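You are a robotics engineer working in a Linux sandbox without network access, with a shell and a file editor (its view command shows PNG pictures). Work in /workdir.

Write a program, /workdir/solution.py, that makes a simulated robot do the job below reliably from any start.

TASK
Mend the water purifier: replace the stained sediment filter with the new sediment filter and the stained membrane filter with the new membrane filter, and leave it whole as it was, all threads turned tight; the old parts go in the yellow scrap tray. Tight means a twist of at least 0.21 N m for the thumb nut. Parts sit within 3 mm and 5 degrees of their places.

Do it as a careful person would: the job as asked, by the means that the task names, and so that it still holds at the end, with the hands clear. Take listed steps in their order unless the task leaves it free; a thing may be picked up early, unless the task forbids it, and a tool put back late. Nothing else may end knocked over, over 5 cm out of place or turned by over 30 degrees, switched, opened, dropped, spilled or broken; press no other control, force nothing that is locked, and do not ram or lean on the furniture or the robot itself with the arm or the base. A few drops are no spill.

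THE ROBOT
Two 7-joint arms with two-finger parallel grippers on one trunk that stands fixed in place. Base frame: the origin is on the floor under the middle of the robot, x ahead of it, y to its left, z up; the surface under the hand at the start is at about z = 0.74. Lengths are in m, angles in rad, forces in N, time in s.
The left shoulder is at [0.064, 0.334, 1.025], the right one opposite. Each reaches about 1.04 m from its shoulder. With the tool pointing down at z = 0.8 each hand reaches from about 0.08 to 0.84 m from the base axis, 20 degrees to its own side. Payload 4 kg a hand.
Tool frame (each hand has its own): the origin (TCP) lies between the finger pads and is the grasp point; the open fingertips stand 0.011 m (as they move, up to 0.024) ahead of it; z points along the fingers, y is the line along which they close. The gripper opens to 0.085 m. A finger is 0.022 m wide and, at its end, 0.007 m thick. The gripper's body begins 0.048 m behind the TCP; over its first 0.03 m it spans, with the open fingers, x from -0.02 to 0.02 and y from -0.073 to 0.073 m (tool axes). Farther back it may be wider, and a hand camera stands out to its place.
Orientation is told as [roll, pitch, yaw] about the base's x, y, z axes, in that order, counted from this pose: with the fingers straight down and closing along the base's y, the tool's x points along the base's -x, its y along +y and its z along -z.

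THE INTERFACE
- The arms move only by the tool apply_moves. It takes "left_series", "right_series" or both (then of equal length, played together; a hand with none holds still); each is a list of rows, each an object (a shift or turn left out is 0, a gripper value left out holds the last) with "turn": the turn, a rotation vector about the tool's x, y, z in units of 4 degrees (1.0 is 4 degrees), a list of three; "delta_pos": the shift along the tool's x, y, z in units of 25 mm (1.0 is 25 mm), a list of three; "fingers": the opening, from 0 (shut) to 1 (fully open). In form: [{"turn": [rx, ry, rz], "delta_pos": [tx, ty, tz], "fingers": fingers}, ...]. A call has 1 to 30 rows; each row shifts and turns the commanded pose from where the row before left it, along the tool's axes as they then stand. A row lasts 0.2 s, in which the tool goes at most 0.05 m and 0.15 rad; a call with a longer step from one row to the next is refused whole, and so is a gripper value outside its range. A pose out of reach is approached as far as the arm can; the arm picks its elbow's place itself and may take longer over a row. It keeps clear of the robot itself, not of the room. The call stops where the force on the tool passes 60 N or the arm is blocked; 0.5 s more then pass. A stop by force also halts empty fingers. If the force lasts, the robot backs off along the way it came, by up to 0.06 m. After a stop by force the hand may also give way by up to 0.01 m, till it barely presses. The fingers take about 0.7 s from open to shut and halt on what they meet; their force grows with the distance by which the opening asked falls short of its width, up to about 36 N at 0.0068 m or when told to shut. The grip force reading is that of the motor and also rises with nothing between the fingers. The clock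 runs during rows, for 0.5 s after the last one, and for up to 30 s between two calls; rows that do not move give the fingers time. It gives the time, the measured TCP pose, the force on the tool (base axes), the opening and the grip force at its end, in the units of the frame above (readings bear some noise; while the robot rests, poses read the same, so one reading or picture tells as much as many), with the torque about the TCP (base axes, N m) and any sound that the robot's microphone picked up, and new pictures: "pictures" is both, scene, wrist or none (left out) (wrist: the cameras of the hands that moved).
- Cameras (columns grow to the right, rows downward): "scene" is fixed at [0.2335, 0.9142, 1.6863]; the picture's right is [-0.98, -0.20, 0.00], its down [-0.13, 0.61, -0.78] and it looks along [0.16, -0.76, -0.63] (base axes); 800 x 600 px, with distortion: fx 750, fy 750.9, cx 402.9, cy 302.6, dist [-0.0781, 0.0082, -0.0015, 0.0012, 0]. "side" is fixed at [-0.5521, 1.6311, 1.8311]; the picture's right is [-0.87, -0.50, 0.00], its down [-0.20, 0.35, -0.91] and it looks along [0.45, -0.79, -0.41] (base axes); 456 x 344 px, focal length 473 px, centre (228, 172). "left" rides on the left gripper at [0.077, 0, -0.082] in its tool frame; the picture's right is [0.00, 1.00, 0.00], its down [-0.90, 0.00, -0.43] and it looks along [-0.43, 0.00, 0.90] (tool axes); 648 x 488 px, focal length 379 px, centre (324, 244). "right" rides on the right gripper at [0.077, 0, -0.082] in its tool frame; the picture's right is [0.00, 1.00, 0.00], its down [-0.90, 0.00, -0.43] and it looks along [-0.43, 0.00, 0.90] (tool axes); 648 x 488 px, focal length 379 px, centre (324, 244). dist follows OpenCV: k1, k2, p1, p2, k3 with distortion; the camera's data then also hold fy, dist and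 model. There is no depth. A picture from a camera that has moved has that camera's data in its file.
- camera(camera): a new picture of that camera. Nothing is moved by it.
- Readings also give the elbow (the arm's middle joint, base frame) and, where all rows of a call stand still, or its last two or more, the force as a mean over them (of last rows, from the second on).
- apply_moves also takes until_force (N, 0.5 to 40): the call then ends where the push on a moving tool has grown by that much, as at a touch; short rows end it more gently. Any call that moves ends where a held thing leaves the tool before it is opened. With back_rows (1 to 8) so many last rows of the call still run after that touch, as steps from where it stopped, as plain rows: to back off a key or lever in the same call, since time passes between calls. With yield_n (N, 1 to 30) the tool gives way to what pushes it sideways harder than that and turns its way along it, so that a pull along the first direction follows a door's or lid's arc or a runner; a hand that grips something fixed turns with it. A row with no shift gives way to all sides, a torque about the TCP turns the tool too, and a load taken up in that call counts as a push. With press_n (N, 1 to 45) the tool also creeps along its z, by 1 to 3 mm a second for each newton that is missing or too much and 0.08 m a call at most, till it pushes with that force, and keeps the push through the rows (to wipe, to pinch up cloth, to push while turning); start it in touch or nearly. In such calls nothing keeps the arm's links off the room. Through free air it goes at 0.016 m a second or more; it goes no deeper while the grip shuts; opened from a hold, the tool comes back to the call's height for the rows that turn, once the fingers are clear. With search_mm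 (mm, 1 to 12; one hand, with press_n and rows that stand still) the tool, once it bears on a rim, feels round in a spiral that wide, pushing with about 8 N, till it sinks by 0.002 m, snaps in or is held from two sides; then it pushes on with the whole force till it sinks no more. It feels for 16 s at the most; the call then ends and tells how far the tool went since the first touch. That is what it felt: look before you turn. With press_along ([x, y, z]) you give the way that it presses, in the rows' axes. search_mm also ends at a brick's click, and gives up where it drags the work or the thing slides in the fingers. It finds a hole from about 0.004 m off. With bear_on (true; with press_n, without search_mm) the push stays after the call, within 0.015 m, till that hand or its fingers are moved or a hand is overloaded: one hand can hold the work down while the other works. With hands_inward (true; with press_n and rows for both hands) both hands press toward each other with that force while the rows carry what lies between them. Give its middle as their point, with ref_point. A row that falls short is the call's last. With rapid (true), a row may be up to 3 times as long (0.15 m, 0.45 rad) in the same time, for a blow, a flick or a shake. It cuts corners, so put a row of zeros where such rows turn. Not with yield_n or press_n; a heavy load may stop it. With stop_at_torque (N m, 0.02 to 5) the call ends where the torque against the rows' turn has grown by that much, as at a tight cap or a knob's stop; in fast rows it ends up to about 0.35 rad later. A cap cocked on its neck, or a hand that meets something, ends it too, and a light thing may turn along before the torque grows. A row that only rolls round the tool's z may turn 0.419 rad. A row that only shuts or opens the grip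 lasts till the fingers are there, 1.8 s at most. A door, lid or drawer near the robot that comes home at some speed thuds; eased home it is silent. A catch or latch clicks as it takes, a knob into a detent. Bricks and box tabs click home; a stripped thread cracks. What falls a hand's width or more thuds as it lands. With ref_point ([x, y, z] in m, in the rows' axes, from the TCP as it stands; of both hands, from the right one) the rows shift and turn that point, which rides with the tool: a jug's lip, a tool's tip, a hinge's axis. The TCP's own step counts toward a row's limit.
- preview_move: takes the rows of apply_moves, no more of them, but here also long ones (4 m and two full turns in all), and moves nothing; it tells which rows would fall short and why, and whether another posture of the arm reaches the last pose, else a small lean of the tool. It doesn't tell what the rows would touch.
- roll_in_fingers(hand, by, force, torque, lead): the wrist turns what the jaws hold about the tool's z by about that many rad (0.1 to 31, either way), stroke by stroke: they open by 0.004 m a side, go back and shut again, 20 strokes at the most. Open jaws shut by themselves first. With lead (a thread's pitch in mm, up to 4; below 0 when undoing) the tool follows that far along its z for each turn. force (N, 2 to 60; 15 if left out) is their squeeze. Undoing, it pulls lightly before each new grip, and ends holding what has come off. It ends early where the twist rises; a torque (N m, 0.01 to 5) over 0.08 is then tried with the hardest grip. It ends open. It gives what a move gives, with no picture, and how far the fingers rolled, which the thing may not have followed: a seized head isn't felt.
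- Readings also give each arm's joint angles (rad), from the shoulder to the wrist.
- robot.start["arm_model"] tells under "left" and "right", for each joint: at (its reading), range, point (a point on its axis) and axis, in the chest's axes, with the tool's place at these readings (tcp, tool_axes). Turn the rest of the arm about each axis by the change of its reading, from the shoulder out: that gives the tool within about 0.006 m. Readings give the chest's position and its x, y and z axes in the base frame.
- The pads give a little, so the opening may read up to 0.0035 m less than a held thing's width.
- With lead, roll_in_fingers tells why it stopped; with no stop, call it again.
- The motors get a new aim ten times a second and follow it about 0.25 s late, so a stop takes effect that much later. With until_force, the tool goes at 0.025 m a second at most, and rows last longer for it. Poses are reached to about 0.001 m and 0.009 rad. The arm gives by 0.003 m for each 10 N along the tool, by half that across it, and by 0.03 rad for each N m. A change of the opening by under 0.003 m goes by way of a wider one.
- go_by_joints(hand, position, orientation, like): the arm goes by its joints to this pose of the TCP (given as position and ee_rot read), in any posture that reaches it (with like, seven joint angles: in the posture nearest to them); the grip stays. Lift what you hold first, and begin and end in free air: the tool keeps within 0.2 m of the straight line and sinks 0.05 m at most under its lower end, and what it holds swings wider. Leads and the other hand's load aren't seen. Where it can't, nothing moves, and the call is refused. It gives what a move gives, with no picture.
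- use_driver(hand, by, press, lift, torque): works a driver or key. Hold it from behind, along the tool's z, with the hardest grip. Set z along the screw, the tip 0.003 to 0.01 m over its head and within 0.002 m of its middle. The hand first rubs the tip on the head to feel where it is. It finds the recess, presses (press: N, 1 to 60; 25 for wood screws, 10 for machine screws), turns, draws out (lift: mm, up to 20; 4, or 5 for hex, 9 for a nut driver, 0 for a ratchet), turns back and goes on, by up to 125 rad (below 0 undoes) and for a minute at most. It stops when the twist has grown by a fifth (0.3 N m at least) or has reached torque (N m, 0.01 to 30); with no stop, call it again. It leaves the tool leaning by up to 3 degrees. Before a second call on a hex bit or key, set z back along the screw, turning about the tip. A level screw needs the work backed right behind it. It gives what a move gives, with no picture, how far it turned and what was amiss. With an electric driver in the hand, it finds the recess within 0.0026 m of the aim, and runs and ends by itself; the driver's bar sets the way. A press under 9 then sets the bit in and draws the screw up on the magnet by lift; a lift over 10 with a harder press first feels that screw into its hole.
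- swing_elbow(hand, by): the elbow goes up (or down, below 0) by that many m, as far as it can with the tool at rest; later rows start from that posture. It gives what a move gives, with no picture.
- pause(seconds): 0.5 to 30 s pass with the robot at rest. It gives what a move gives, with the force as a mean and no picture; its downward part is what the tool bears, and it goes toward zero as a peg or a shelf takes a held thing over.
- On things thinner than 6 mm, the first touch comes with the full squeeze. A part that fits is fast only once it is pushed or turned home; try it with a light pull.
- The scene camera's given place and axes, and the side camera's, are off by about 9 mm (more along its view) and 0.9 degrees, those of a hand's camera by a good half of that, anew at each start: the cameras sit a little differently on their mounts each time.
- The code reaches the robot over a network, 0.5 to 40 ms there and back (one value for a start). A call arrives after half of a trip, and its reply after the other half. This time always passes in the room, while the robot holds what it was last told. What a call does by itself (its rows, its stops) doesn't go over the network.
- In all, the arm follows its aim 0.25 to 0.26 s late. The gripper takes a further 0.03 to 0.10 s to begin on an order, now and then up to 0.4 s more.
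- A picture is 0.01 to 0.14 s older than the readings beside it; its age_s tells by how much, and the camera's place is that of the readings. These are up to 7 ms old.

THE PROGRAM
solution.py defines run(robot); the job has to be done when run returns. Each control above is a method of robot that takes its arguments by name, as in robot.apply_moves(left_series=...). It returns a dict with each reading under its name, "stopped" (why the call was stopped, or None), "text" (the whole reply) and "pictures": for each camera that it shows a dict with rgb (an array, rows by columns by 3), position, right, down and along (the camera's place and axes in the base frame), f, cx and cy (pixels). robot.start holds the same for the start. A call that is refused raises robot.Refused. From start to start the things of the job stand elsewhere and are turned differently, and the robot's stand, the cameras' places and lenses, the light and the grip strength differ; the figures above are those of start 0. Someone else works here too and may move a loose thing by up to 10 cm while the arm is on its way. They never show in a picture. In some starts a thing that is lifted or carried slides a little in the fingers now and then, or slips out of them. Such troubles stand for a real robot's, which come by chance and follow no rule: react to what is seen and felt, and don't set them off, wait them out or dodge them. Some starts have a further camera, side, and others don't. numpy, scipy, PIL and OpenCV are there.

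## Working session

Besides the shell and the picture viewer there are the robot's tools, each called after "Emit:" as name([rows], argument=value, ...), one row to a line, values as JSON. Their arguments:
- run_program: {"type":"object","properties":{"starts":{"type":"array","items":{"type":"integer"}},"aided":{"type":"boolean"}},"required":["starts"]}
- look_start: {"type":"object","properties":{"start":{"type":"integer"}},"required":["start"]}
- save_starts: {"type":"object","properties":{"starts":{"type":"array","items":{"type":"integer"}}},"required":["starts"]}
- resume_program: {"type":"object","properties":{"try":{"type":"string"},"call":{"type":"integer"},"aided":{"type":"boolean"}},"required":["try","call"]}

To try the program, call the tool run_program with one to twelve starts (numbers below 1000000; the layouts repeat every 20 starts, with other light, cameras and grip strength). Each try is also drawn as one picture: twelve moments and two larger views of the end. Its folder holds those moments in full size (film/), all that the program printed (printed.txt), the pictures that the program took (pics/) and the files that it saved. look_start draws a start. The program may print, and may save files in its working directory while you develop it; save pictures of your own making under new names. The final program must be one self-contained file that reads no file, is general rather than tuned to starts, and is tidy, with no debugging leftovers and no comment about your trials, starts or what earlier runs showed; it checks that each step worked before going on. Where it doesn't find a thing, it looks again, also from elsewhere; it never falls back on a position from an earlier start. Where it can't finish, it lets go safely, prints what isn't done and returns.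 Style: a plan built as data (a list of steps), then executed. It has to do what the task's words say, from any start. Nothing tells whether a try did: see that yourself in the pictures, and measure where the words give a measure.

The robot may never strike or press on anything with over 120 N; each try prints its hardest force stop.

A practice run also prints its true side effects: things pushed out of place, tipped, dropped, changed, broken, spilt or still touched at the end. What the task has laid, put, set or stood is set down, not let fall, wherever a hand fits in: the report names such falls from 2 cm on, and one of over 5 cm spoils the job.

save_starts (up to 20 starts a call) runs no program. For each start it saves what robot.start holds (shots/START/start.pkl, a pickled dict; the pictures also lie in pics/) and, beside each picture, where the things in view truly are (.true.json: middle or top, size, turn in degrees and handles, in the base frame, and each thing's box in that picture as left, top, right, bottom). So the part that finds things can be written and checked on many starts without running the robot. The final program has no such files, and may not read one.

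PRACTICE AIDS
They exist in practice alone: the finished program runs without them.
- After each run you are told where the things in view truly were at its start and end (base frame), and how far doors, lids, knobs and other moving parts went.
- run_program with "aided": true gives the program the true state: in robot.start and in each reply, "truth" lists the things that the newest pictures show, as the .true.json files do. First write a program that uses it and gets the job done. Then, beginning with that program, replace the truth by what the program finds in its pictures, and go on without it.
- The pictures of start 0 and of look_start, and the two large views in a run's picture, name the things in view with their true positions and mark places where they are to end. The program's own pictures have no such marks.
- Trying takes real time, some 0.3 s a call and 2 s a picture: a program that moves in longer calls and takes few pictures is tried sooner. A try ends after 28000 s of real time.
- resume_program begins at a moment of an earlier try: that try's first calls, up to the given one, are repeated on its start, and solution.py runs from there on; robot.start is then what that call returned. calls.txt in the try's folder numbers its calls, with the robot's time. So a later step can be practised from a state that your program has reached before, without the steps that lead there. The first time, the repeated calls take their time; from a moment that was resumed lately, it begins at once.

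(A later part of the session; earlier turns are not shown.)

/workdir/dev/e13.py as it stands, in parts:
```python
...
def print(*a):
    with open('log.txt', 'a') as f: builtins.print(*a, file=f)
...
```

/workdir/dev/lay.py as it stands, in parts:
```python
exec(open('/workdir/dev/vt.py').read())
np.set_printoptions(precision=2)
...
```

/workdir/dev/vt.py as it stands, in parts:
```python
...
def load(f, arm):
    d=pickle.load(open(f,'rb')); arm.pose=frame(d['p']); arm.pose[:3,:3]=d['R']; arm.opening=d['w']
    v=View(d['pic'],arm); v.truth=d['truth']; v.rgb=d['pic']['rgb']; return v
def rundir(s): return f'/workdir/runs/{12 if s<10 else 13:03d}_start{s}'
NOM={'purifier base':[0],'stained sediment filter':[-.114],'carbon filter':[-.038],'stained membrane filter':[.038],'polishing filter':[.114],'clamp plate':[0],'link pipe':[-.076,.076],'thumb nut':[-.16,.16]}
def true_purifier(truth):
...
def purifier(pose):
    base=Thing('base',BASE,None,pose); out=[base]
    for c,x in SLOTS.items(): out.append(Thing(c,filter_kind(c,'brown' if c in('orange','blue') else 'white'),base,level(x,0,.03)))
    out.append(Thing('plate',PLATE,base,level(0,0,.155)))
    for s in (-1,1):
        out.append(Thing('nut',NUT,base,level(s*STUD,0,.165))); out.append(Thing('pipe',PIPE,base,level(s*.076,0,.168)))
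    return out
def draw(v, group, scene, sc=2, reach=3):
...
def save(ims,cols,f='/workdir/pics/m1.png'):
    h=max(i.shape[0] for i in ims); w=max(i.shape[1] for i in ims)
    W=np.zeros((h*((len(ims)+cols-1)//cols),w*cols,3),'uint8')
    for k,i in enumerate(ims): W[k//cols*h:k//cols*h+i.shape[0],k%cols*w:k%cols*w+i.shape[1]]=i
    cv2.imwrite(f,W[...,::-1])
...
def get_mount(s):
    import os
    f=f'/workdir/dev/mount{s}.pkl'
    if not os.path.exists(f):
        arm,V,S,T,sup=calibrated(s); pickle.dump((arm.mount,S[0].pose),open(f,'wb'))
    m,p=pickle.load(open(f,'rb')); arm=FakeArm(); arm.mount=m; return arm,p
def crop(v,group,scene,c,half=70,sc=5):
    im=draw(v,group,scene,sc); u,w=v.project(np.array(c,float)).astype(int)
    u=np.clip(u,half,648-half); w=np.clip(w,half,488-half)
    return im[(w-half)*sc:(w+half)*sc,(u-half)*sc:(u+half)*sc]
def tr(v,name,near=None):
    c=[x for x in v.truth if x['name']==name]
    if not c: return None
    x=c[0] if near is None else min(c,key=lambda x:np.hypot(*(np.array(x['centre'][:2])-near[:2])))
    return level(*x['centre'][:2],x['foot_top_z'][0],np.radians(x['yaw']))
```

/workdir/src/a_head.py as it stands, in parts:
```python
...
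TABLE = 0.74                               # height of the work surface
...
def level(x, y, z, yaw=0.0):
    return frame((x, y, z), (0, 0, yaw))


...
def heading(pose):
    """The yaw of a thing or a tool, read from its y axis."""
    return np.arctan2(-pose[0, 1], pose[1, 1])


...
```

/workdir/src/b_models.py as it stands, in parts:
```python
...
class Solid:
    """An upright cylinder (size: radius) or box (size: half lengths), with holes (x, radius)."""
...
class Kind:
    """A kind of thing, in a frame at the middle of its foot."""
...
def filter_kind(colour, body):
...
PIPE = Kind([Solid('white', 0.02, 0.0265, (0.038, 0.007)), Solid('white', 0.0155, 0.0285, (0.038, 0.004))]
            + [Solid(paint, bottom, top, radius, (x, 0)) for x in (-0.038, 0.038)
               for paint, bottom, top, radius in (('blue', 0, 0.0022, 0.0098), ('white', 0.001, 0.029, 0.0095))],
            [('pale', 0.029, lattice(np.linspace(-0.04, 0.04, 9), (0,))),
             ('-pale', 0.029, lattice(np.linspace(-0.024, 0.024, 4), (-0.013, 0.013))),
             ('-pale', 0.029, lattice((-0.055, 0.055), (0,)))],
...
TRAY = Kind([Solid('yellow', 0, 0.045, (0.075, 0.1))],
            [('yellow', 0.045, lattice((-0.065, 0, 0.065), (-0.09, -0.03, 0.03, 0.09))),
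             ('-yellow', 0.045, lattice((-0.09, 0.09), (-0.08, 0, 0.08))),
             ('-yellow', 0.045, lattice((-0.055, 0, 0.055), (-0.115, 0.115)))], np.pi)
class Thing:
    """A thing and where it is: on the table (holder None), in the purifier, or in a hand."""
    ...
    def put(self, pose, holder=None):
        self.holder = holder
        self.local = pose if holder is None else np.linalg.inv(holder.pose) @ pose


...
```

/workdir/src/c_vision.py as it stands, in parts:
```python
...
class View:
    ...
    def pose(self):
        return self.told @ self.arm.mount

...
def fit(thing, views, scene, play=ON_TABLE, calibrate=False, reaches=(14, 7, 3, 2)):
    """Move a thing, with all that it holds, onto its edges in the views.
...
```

```bash
cd /workdir; ls runs/013_start10 runs/00[6-8]_start0 runs/01[01]_start0 | tr '\n' ' ' | cut -c1-3000; cat > dev/t6.py <<'EOF'
exec(open('/workdir/dev/vt.py').read())
import os
IN_HAND=(0.003,1e-6,0.005,1e-6,0.05,1e-6)
for s in range(10,20):
    arm,p=get_mount(s); line=f'{s}'
    for tag,name,kind in (('pB','link pipe',PIPE),('sed','sediment filter',filter_kind('orange','white')),('mem','membrane filter',filter_kind('blue','white'))):
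        if not os.path.exists(f'{rundir(s)}/shot_{tag}g.pkl'): continue
        S=purifier(p)
        if tag=='pB': th=S[-1]
        else:
            v=load(f'{rundir(s)}/shot_{tag}h.pkl',arm); t=tr(v,name,arm.pose[:3,3]); th=Thing(name,kind,None,level(*t[:2,3],TABLE,heading(arm.pose))); S.append(th)
        line+=f'\n  {tag}'
        for k in 'hl':
            v=load(f'{rundir(s)}/shot_{tag}{k}.pkl',arm); t=tr(v,name,arm.pose[:3,3]); keep=th.local
            sup=fit(th,[v],S); line+=f' {k} {sup:.2f} {(th.pose-t)[:2,3]*1000}'; 
            if k=='h': th.local=keep
        load(f'{rundir(s)}/shot_{tag}g.pkl',arm); th.put(th.pose,arm); th.local[1,3]=0; ref=th.local; arm.held=th
        for k in ('g','u','c0'):
            v=load(f'{rundir(s)}/shot_{tag}{k}.pkl',arm); th.local=ref
            sup=fit(th,[v],S,play=IN_HAND); d=np.linalg.inv(ref)@th.local
            line+=f' | {k} {sup:.2f} {d[[0,2],3]*1000} {np.degrees(d[0,2]):.1f}'
        arm.held=None
    print(line)
EOF
OMP_NUM_THREADS=1 python3 dev/t6.py
```

```text
runs/006_start0: calls.txt film film.png pics printed.txt shot_f0.pkl shot_n0b0.pkl shot_n0c.pkl shot_n0d.pkl shot_n1b0.pkl shot_n1c.pkl shot_n1d.pkl shot_s0.pkl shot_s1.pkl shot_s2.pkl shot_s3.pkl shot_s4.pkl solution.py  runs/007_start0: calls.txt film film.png pics printed.txt shot_empty.pkl shot_f0.pkl shot_f1.pkl shot_n0c.pkl shot_n1c.pkl shot_s4.pkl shot_t0.pkl shot_t1.pkl solution.py  runs/008_start0: calls.txt film film.png pics printed.txt shot_g0.pkl shot_g1.pkl shot_h0.pkl shot_h1.pkl shot_i0.pkl shot_i1.pkl shot_j0.pkl shot_j1.pkl shot_nn0.pkl shot_nn1.pkl shot_no0.pkl shot_no1.pkl shot_np00.pkl shot_np01.pkl shot_np10.pkl shot_np11.pkl shot_nq0.pkl shot_nq1.pkl shot_pl0.pkl shot_pl1.pkl shot_pl2.pkl solution.py  runs/010_start0: calls.txt film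 film.png pics printed.txt shot_pl2.pkl solution.py  runs/011_start0: calls.txt film film.png pics printed.txt shot_no0.pkl shot_no1.pkl shot_nq0.pkl solution.py  runs/013_start10: calls.txt film film.png log.txt pics printed.txt shot_C0.pkl shot_C1.pkl shot_C2.pkl shot_L1.pkl shot_L2.pkl shot_R1.pkl shot_R2.pkl shot_R3.pkl shot_R4.pkl shot_memc0.pkl shot_memc1.pkl shot_memd.pkl shot_meme.pkl shot_memg.pkl shot_memh.pkl shot_meml.pkl shot_memu.pkl shot_pAc0.pkl shot_pAc1.pkl shot_pAd.pkl shot_pAe.pkl shot_pAg.pkl shot_pAh.pkl shot_pAl.pkl shot_pAp.pkl shot_pAu.pkl shot_pBc0.pkl shot_pBc1.pkl shot_pBd.pkl shot_pBe.pkl shot_pBg.pkl shot_pBh.pkl shot_pBl.pkl shot_pBp.pkl shot_pBu.pkl solution.py 
10
  pB h 0.96 [-0.1  0.7] l 0.96 [-0.2  0.6] | g 0.54 [-0.7  1.3] 0.0 | u 0.32 [-0.7  0.8] -0.8 | c0 0.32 [-0.8  4.2] -3.6
  mem h 0.82 [-0.3  0.8] l 0.77 [-0.2  0.6] | g 0.45 [1.5 1.7] -1.7 | u 0.49 [0.8 1. ] -0.9 | c0 0.37 [1.  2.1] -1.6
11
  pB h 0.97 [-1.1  0.3] l 0.96 [-0.8  0.4] | g 0.54 [ 2.  -1.5] -2.2 | u 0.54 [ 1.9 -1. ] -1.9 | c0 0.47 [ 2.8 -2.3] -2.8
  sed h 0.86 [-0.9  0.4] l 0.80 [-0.8  0. ] | g 0.42 [-0.1 -1.9] 1.1 | u 0.33 [ 0.1 -1.9] 1.0 | c0 0.33 [-0.3 -2.3] 1.2
  mem h 0.98 [-0.8  0.2] l 0.80 [-0.9  0.2] | g 0.42 [0.1 0.5] -0.1 | u 0.33 [0.5 0.8] -0.0 | c0 0.32 [0.3 0.7] -0.0
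12
  pB h 0.96 [-0.  0.] l 0.97 [0.2 0. ] | g 0.93 [ 0.3 -0.6] 0.0 | u 0.82 [1.7 4.8] -6.1 | c0 0.80 [1.1 6.9] -6.6
13
  pB h 0.98 [ 0.2 -0.5] l 0.97 [ 0.1 -0.3] | g 0.46 [-1.1  2.3] 0.5 | u 0.46 [ 1.4 -2.2] -0.9 | c0 0.41 [ 2.7 -2.1] -2.9
  mem h 0.87 [-0.8 -1. ] l 0.80 [-0.9 -1. ] | g 0.52 [0.  0.2] 0.0 | u 0.56 [-0.1  0.2] 0.1 | c0 0.28 [ 0.6 -0.9] 0.7
14
  pB h 0.96 [-0.8  0.4] l 0.96 [-1.   0.4] | g 0.49 [ 2.  -1.4] -1.8 | u 0.73 [ 0.5 -0.1] -0.3 | c0 0.87 [0.5 0.2] -0.5
15
  pB h 0.99 [-0.1  0.8] l 0.96 [-0.3  0.7] | g 0.45 [ 2.1 -1. ] -2.1 | u 0.56 [ 0.7 -0.3] 0.2 | c0 0.37 [ 1.7 -1.5] 0.2
  sed h 0.92 [0.1 0.7] l 0.77 [0.4 0.6] | g 0.57 [-0.3 -0.3] 0.4 | u 0.37 [-0.3 -0.9] 0.7 | c0 0.54 [-0.4 -0.3] 0.4
16
  pB h 0.97 [ 0.7 -0.1] l 0.96 [ 1.  -0.4] | g 0.50 [ 1.4 -1. ] -1.6 | u 0.86 [0.9 0. ] -0.5 | c0 0.89 [0.8 0.1] -0.5
17
  pB h 0.97 [-0.3  0.4] l 0.96 [-0.1  0.6] | g 0.49 [ 2.8 -2.2] -3.0 | u 0.58 [1.  0.5] -0.7 | c0 0.50 [1.3 0.2] -1.0
18
  pB h 0.99 [ 0.3 -0.2] l 0.96 [ 0.5 -0. ] | g 0.61 [-1.3  2.4] 0.5 | u 0.57 [1.1 0.5] -0.3 | c0 0.49 [1.1 0.9] -0.4
  sed h 0.85 [-0.5 -0.4] l 0.83 [-0.6 -0.3] | g 0.70 [0.5 0.9] -0.4 | u 0.69 [0.3 0.4] -0.4 | c0 0.73 [0.3 0.3] -0.0
19
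  pB h 0.96 [0. 1.] l 0.96 [-0.1  0.8] | g 0.62 [0.8 0.1] -1.5 | u 0.67 [0.7 0.8] -0.5 | c0 0.50 [0.7 0.8] -0.5
  sed h 0.86 [-0.5  1.4] l 0.78 [-0.2  1.2] | g 0.42 [ 0.2 -0.3] 0.2 | u 0.40 [ 0.  -0.1] 0.4 | c0 0.40 [-0.2 -0.1] 0.4
  mem h 0.90 [-0.3  1.2] l 0.82 [-0.1  1.2] | g 0.77 [0.6 0.9] -0.8 | u 0.62 [-0.   0.7] -0.1 | c0 0.39 [-0.3  0.4] 0.0
```

```bash
cd /workdir; cat > dev/t7.py <<'EOF'
exec(open('/workdir/dev/vt.py').read())
import os
ims=[]
for s,tag,name,kind in ((12,'pB','link pipe',PIPE),(10,'pB','link pipe',PIPE),(13,'mem','membrane filter',filter_kind('blue','white'))):
    arm,p=get_mount(s); S=purifier(p)
    if tag=='pB': th=S[-1]
    else:
        v=load(f'{rundir(s)}/shot_{tag}h.pkl',arm); t=tr(v,name,arm.pose[:3,3]); th=Thing(name,kind,None,level(*t[:2,3],TABLE,heading(arm.pose))); S.append(th)
    v=load(f'{rundir(s)}/shot_{tag}l.pkl',arm); fit(th,[v],S)
    load(f'{rundir(s)}/shot_{tag}g.pkl',arm); th.put(th.pose,arm); th.local[1,3]=0; arm.held=th
    for k in ('u','c0'):
        v=load(f'{rundir(s)}/shot_{tag}{k}.pkl',arm); ims.append(draw(v,[th],S,1))
save(ims,2)
EOF
OMP_NUM_THREADS=1 python3 dev/t7.py; cat runs/013_start12/log.txt | grep rel | cut -c1-120
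```

```text
    pBg rel [ 0.3 -0.2 14.9] yaw -90.0 tilt 0 w 0.0134 F [-0.8  0.1 -0.4]
    pBu rel [ 0.2 -0.5 15.1] yaw -90.0 tilt 0 w 0.0134 F [-0.4 -0.5 -0.3]
    pBc0 rel [-0.2  0.2 14.7] yaw -90.0 tilt 0 w 0.0134 F [-0.1  0.3 -0.5]
    pBc1 rel [-0.1 -0.4 14.2] yaw -90.0 tilt 0 w 0.0134 F [ 0.   0.7 -0.3]
    pBd rel [-0.1 -0.2 14.2] yaw -90.0 tilt 0 w 0.0134 F [-0.1 -0.2 -0.3]
    pBp rel [-0.  -0.4 15.1] yaw -90.0 tilt 0 w 0.0134 F [-3.2 -0.1 14.4]
    pAg rel [-0.1  0.  13.7] yaw -90.0 tilt 0 w 0.0136 F [ 0.4  0.3 -1.1]
    pAu rel [-0.7 -0.2 14.7] yaw -90.0 tilt 0 w 0.0136 F [ 0.  -0.3  0.2]
    pAc0 rel [-0.5 -0.3 14.2] yaw -90.0 tilt 0 w 0.0136 F [-0.3  0.4 -0.1]
    pAc1 rel [-0.7 -0.2 14.2] yaw -90.0 tilt 0 w 0.0136 F [-0.4  0.1  0. ]
    pAd rel [-0.7 -0.2 14. ] yaw -90.0 tilt 0 w 0.0136 F [-0.3  0.7  0.8]
    pAp rel [ 0.1 -0.5 14.8] yaw -90.0 tilt 0 w 0.0136 F [-1.8 -0.2 15. ]
```

View /workdir/pics/m1.png

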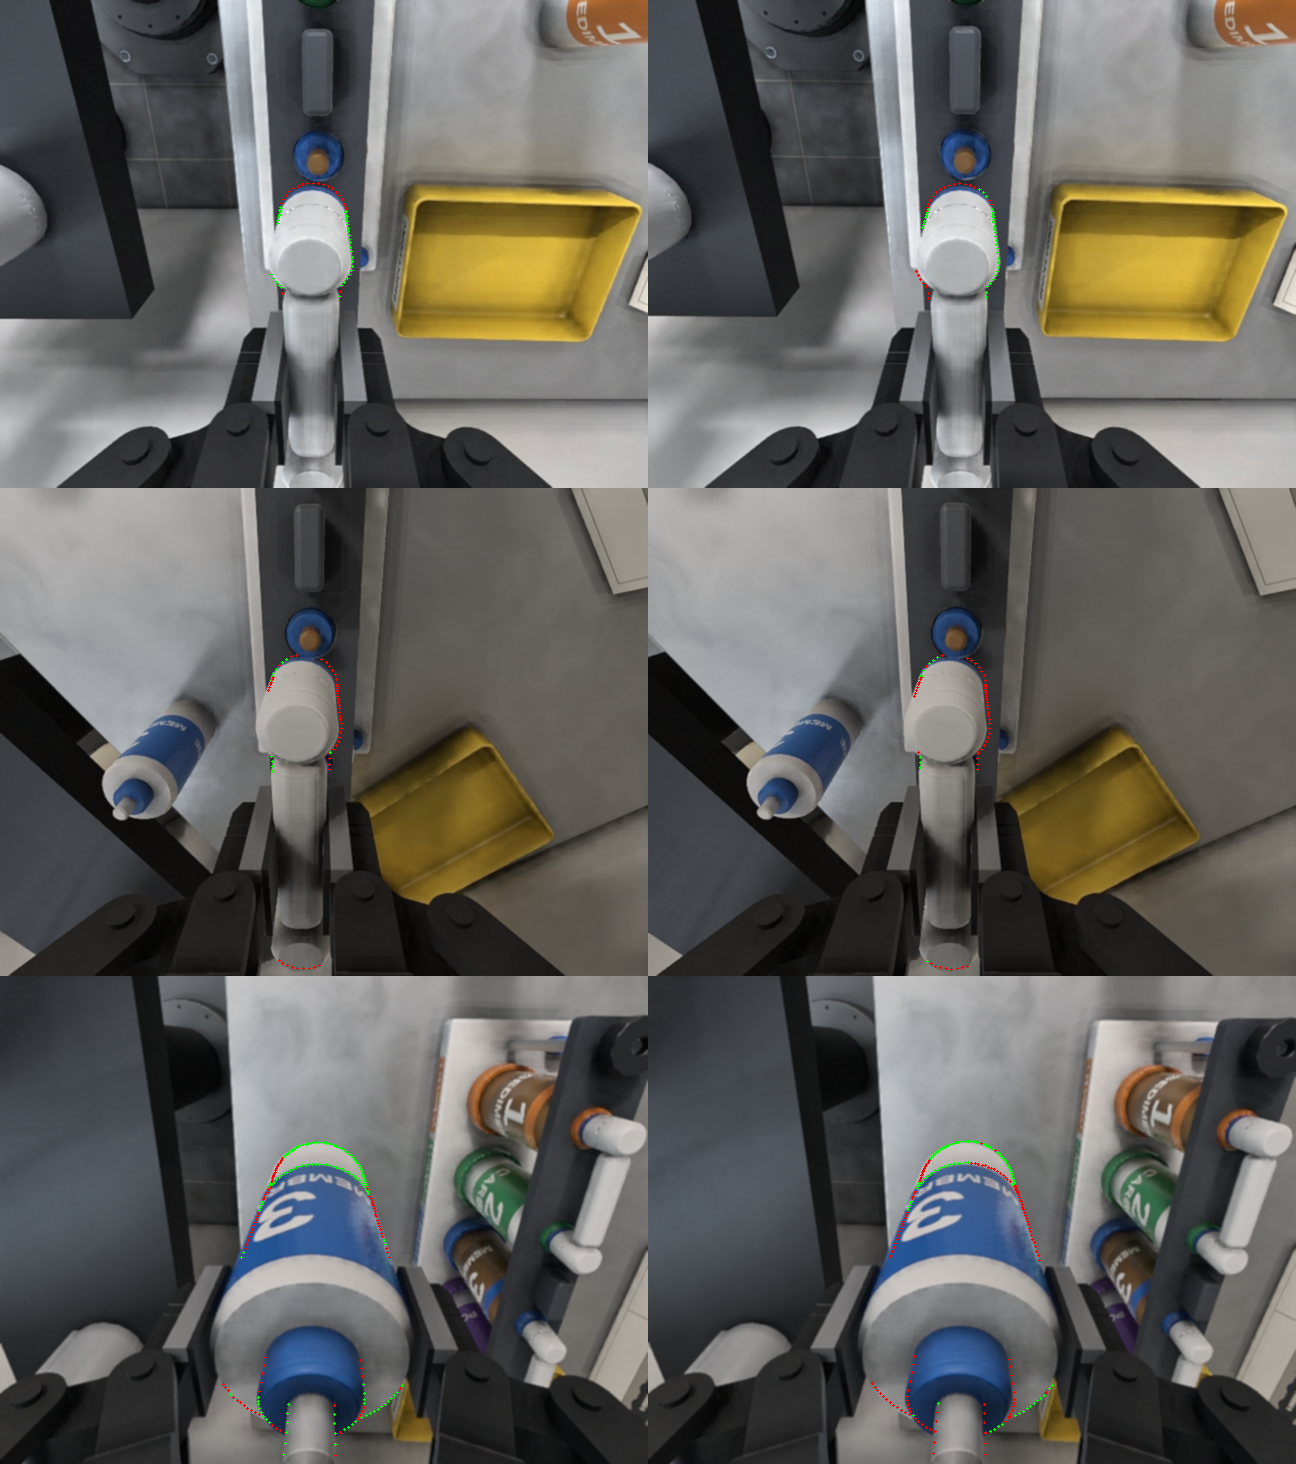

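```bash
cd /workdir; grep "press 8" runs/011_start0/printed.txt | cut -c130-600; grep -h "stopped in row" runs/0*/printed.txt | grep -o "stopped in row[^]]*" | sed 's/row [0-9]*/row N/' | cut -c1-230 | sort | uniq -c | sort -rn | head -20; python3 - <<'EOF'
import pickle
s=pickle.load(open('/workdir/shots/0/start.pkl','rb'))
print(s['arm_model']['right']); print(s['text'][-900:])
EOF
```

```text
 -0.21  1.43] ['the right tool went since the first touch: [0.0, 0.0, 0.0]', 'stopped in row 3 (right hand): it sank and bears again, or is held from two sides; the commanded pose is now the measured one']
 1.3 ] ['the right tool went since the first touch: [-0.0023, -0.0002, -0.0004]', 'stops so far: 4', 'stopped in row 3 (right hand): it sank and bears again, or is held from two sides; the commanded pose is now the measured one']
     19 stopped in row N (right hand): the force on the tool changed by as much as was asked; the commanded pose now lies on the row's line, as far along as the tool got"
      4 stopped in row N (right hand): the arm was blocked (upper arm on something outside); the commanded pose is now the measured one'
      4 stopped in row N (left hand): the force on the tool changed by as much as was asked; the commanded pose now lies on the row's line, as far along as the tool got"
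      2 stopped in row N (right hand): the torque grew by the amount asked; the commanded pose is now the measured one'
      2 stopped in row N (right hand): it sank and bears again, or is held from two sides; the commanded pose is now the measured one'
      1 stopped in row N (right hand): the held thing left the tool; the commanded pose is now the measured one'
      1 stopped in row N (right hand): the force on the tool changed by as much as was asked; the commanded pose now lies on the row's line, as far along as the tool got ["right joints allow a turn about the tool's z of: [4.363, -4.363
      1 stopped in row N (right hand): the force on the tool changed by as much as was asked; the commanded pose now lies on the row's line, as far along as the tool got ["right joints allow a turn about the tool's z of: [4.014, -4.712
{'at': [0.0391, 0.02251, -0.1604, 1.47742, 0.00367, 1.64201, 2.94228], 'range': [[-3.05433, 3.05433], [-2.19911, 2.19911], [-3.05433, 3.05433], [0.03491, 2.53073], [-3.05433, 3.05433], [-2.04204, 2.04204], [-3.05433, 3.05433]], 'point': [[0.06, -0.33, -0.1284], [0.0602, -0.3354, 0.0], [0.0652, -0.3416, 0.2103], [0.0687, -0.3351, 0.4207], [0.2712, -0.2877, 0.4355], [0.3748, -0.2666, 0.443], [0.3747, -0.2665, 0.2756]], 'axis': [[0.0, 0.0, 1.0], [-0.0392, 0.9992, 0.0], [-0.0226, -0.0009, -0.9997], [-0.1982, 0.9802, 0.0036], [-0.9777, -0.1975, -0.071], [-0.198, 0.9802, 0.0], [0.0, 0.0, 1.0]], 'slides': [False, False, False, False, False, False, False], 'tcp': [0.3747, -0.2665, 0.1335], 'tool_axes': [[-1.0, 0.0001, 0.0], [0.0001, 1.0, 0.0], [0.0, 0.0, -1.0]]}
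t: 0.0
left_position: [0.3717, 0.0588, 1.1452]
left_ee_rot: [0.0, 0.0, 0.0]
left_wrist_force: [0.6, -1.0, -0.4]
left_moment: [0.01, 0.01, 0.01]
left_gripper_width: 0.0852
left_gripper_force: 0.0
left_joint angles: [0.726, 0.237, 0.017, 1.265, -0.003, 1.637, 2.433]
left_elbow: [0.1364, 0.268, 1.4344]
right_position: [0.3747, -0.2665, 1.1583]
right_ee_rot: [0.0, 0.0, 0.0]
right_wrist_force: [0.2, 0.3, 0.8]
right_moment: [0.02, -0.04, 0.0]
right_gripper_width: 0.0851
right_gripper_force: 0.0
right_joint angles: [0.038, 0.023, -0.161, 1.477, 0.003, 1.642, 2.943]
right_elbow: [0.0684, -0.3352, 1.4436]
chest position: [-0.0001, 0.0001, 1.0247]
chest axes: [[1.0, 0.0, 0.0], [0.0, 1.0, 0.0], [0.0, 0.0, 1.0]]
```

```bash
cd /workdir; ls runs/013_start10/pics | head -12; ls runs/013_start10/pics | wc -l; head -8 runs/013_start10/calls.txt; du -sh runs; df -h /workdir | tail -1
cat > dev/t8.py <<'EOF'
exec(open('/workdir/dev/vt.py').read())
np.set_printoptions(precision=2)
D=[]
for s in range(0,20,2):
    arm,p=get_mount(s); V=[load(f,arm) for f in sorted(glob.glob(rundir(s)+'/shot_[RC]?.pkl'))]
    sc={x['name']:x for v in V for x in v.truth}['scrap']
    D.append((V,purifier(p),level(*sc['top'][:2],TABLE,np.radians(sc['yaw']))))
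def test(sol):
    k=Kind(sol,TRAY.marks,np.pi); out=[];e=[]
    for V,S,T in D:
        t=Thing('t',k,None,T); out.append(fit(t,V,S+[t])); e.append(np.hypot(*(t.pose-T)[:2,3])*1000)
    return np.array(out),np.array(e)
for name,sol in (('old',TRAY.solids),
  ('rim',[Solid('yellow',0.041,0.045,(0.075,0.1)),Solid('yellow',0,0.041,(0.066,0.091))]),
  ('rim-',[Solid('yellow',0.041,0.045,(0.074,0.099)),Solid('yellow',0,0.041,(0.062,0.087))]),
  ('rim+',[Solid('yellow',0.041,0.045,(0.076,0.101)),Solid('yellow',0,0.041,(0.07,0.095))]),
  ('rim only',[Solid('yellow',0.041,0.045,(0.075,0.1))])):
    print(name,*test(sol))
ims=[]
k=Kind([Solid('yellow',0.041,0.045,(0.075,0.1)),Solid('yellow',0,0.041,(0.066,0.091))],TRAY.marks,np.pi)
for V,S,T in D[:3]:
    t=Thing('t',k,None,T); fit(t,V,S+[t])
    for v in (V[4],V[5]): ims.append(crop(v,[t],S+[t],T[:3,3],110,2))
save(ims,3)
EOF
OMP_NUM_THREADS=1 python3 dev/t8.py
```

```text
000_left.json
000_left.png
000_right.json
000_right.png
000_scene.json
000_scene.png
000_side.json
000_side.png
004_right.json
004_right.png
008_left.json
008_left.png
78
1 9.5 s go_by_joints
2 10.5 s pause
3 10.5 s camera
4 14.2 s go_by_joints
5 15.2 s pause
6 15.2 s camera
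7 19.0 s go_by_joints
8 20.0 s pause
823M	runs
/dev/vda        252G  2.3G   79G   3% /
old [0.39 0.42 0.38 0.5  0.41 0.48 0.46 0.5  0.53 0.38] [2.25 1.59 3.26 2.91 4.28 3.78 2.54 4.37 2.6  3.52]
rim [0.38 0.43 0.22 0.27 0.42 0.31 0.52 0.45 0.54 0.29] [1.98 2.23 4.88 3.1  3.8  1.32 2.63 2.47 2.7  9.06]
rim- [0.39 0.47 0.39 0.45 0.41 0.47 0.59 0.44 0.58 0.39] [2.86 2.93 2.51 3.39 3.22 2.3  2.47 2.39 3.13 5.06]
rim+ [0.21 0.29 0.29 0.38 0.28 0.39 0.37 0.3  0.4  0.33] [ 0.62  0.44  5.35  3.31  3.52  0.47  0.85  0.22  0.73 13.23]
rim only [0.36 0.42 0.43 0.72 0.4  0.36 0.61 0.44 0.5  0.53] [3.67 3.75 4.62 5.56 3.94 2.89 3.05 3.34 3.25 6.46]
```

View /workdir/pics/m1.png

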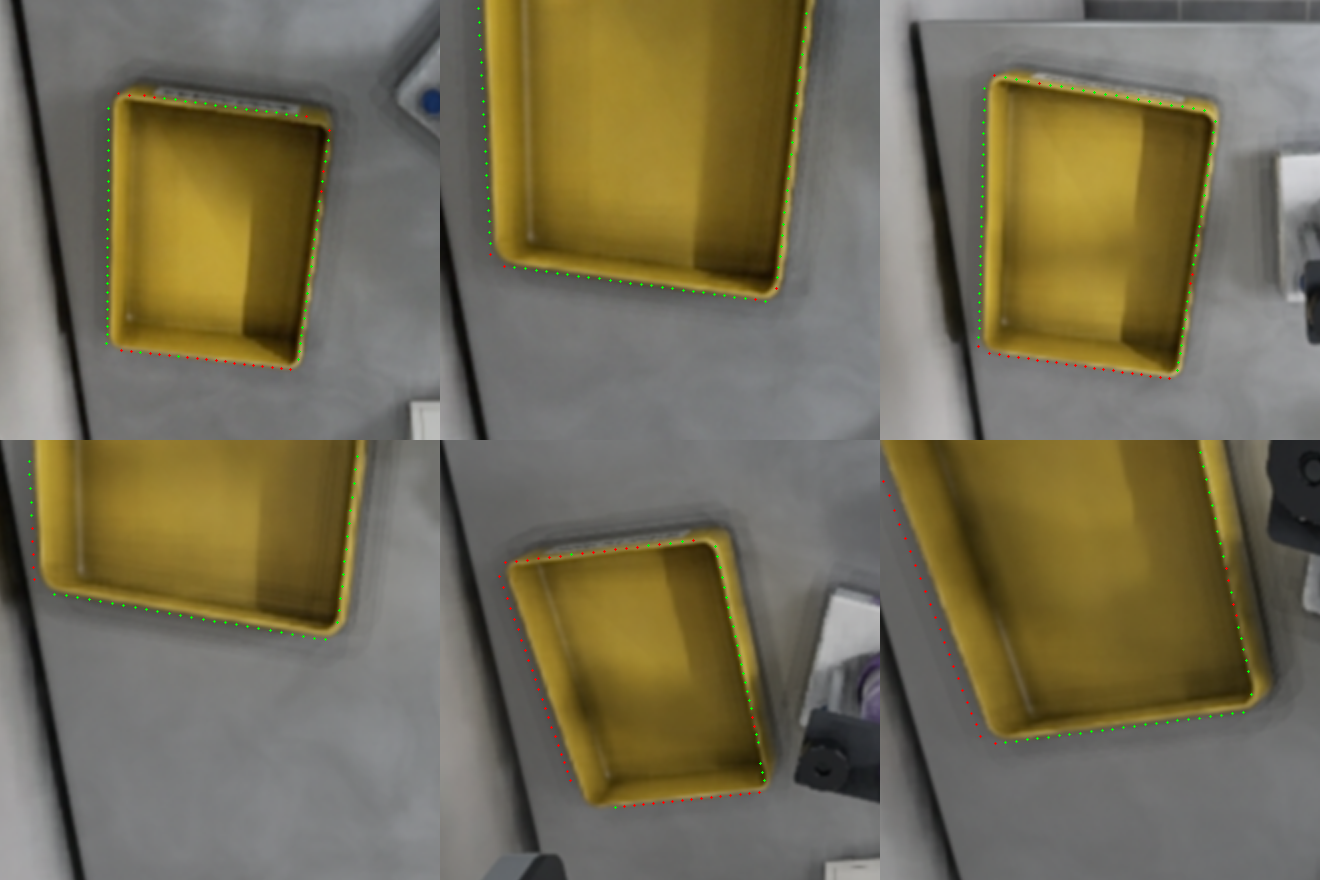

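```bash
cd /workdir; python3 - <<'EOF'
s=open('dev/t8.py').read()
s=s[:s.index("for name,sol in")]+'''
for paint in ((0.72,0.58,0.1),(0.85,0.7,0.25),(0.85,0.72,0.3)):
  PAINT['yellow']=paint
  for sz,h in (((0.075,0.1),.045),((0.074,0.099),.045),((0.074,0.099),.043),((0.073,0.098),.044)):
    r,e=test([Solid('yellow',0,h,sz)]); print(paint,sz,h,r.mean().round(2),r.min().round(2),e.mean().round(1),e.max().round(1))
'''
open('dev/t8.py','w').write(s)
EOF
OMP_NUM_THREADS=1 python3 dev/t8.py
```

```text
(0.72, 0.58, 0.1) (0.075, 0.1) 0.045 0.44 0.38 3.1 4.4
(0.72, 0.58, 0.1) (0.074, 0.099) 0.045 0.45 0.38 3.2 3.8
(0.72, 0.58, 0.1) (0.074, 0.099) 0.043 0.42 0.35 2.5 3.9
(0.72, 0.58, 0.1) (0.073, 0.098) 0.044 0.38 0.25 1.9 3.9
(0.85, 0.7, 0.25) (0.075, 0.1) 0.045 0.5 0.32 1.4 3.2
(0.85, 0.7, 0.25) (0.074, 0.099) 0.045 0.53 0.39 1.1 2.4
(0.85, 0.7, 0.25) (0.074, 0.099) 0.043 0.51 0.39 2.5 4.2
(0.85, 0.7, 0.25) (0.073, 0.098) 0.044 0.54 0.44 2.9 4.2
(0.85, 0.72, 0.3) (0.075, 0.1) 0.045 0.5 0.32 1.5 3.2
(0.85, 0.72, 0.3) (0.074, 0.099) 0.045 0.55 0.45 1.0 2.4
(0.85, 0.72, 0.3) (0.074, 0.099) 0.043 0.51 0.41 2.5 4.4
(0.85, 0.72, 0.3) (0.073, 0.098) 0.044 0.56 0.48 2.8 4.1
```

```bash
cd /workdir; python3 - <<'EOF'
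s=open('dev/t8.py').read()
s=s[:s.index("for paint in")]+'''
for paint in ((0.85,0.72,0.3),(0.8,0.71,0.4),(0.78,0.7,0.45)):
  PAINT['yellow']=paint
  for sz,h in (((0.074,0.099),.045),((0.073,0.098),.0455),((0.0735,0.0985),.045)):
    r,e=test([Solid('yellow',0,h,sz)]); print(paint,sz,h,r.mean().round(2),r.min().round(2),e.mean().round(1),e.max().round(1))
'''
open('dev/t8.py','w').write(s)
EOF
OMP_NUM_THREADS=1 python3 dev/t8.py
```

```text
(0.85, 0.72, 0.3) (0.074, 0.099) 0.045 0.55 0.45 1.0 2.4
(0.85, 0.72, 0.3) (0.073, 0.098) 0.0455 0.54 0.39 2.0 3.5
(0.85, 0.72, 0.3) (0.0735, 0.0985) 0.045 0.53 0.4 1.7 3.5
(0.8, 0.71, 0.4) (0.074, 0.099) 0.045 0.59 0.46 1.0 2.5
(0.8, 0.71, 0.4) (0.073, 0.098) 0.0455 0.59 0.46 1.9 3.5
(0.8, 0.71, 0.4) (0.0735, 0.0985) 0.045 0.57 0.42 1.7 3.6
(0.78, 0.7, 0.45) (0.074, 0.099) 0.045 0.6 0.43 1.1 2.8
(0.78, 0.7, 0.45) (0.073, 0.098) 0.0455 0.62 0.46 1.9 3.5
(0.78, 0.7, 0.45) (0.0735, 0.0985) 0.045 0.6 0.42 1.7 3.6
```

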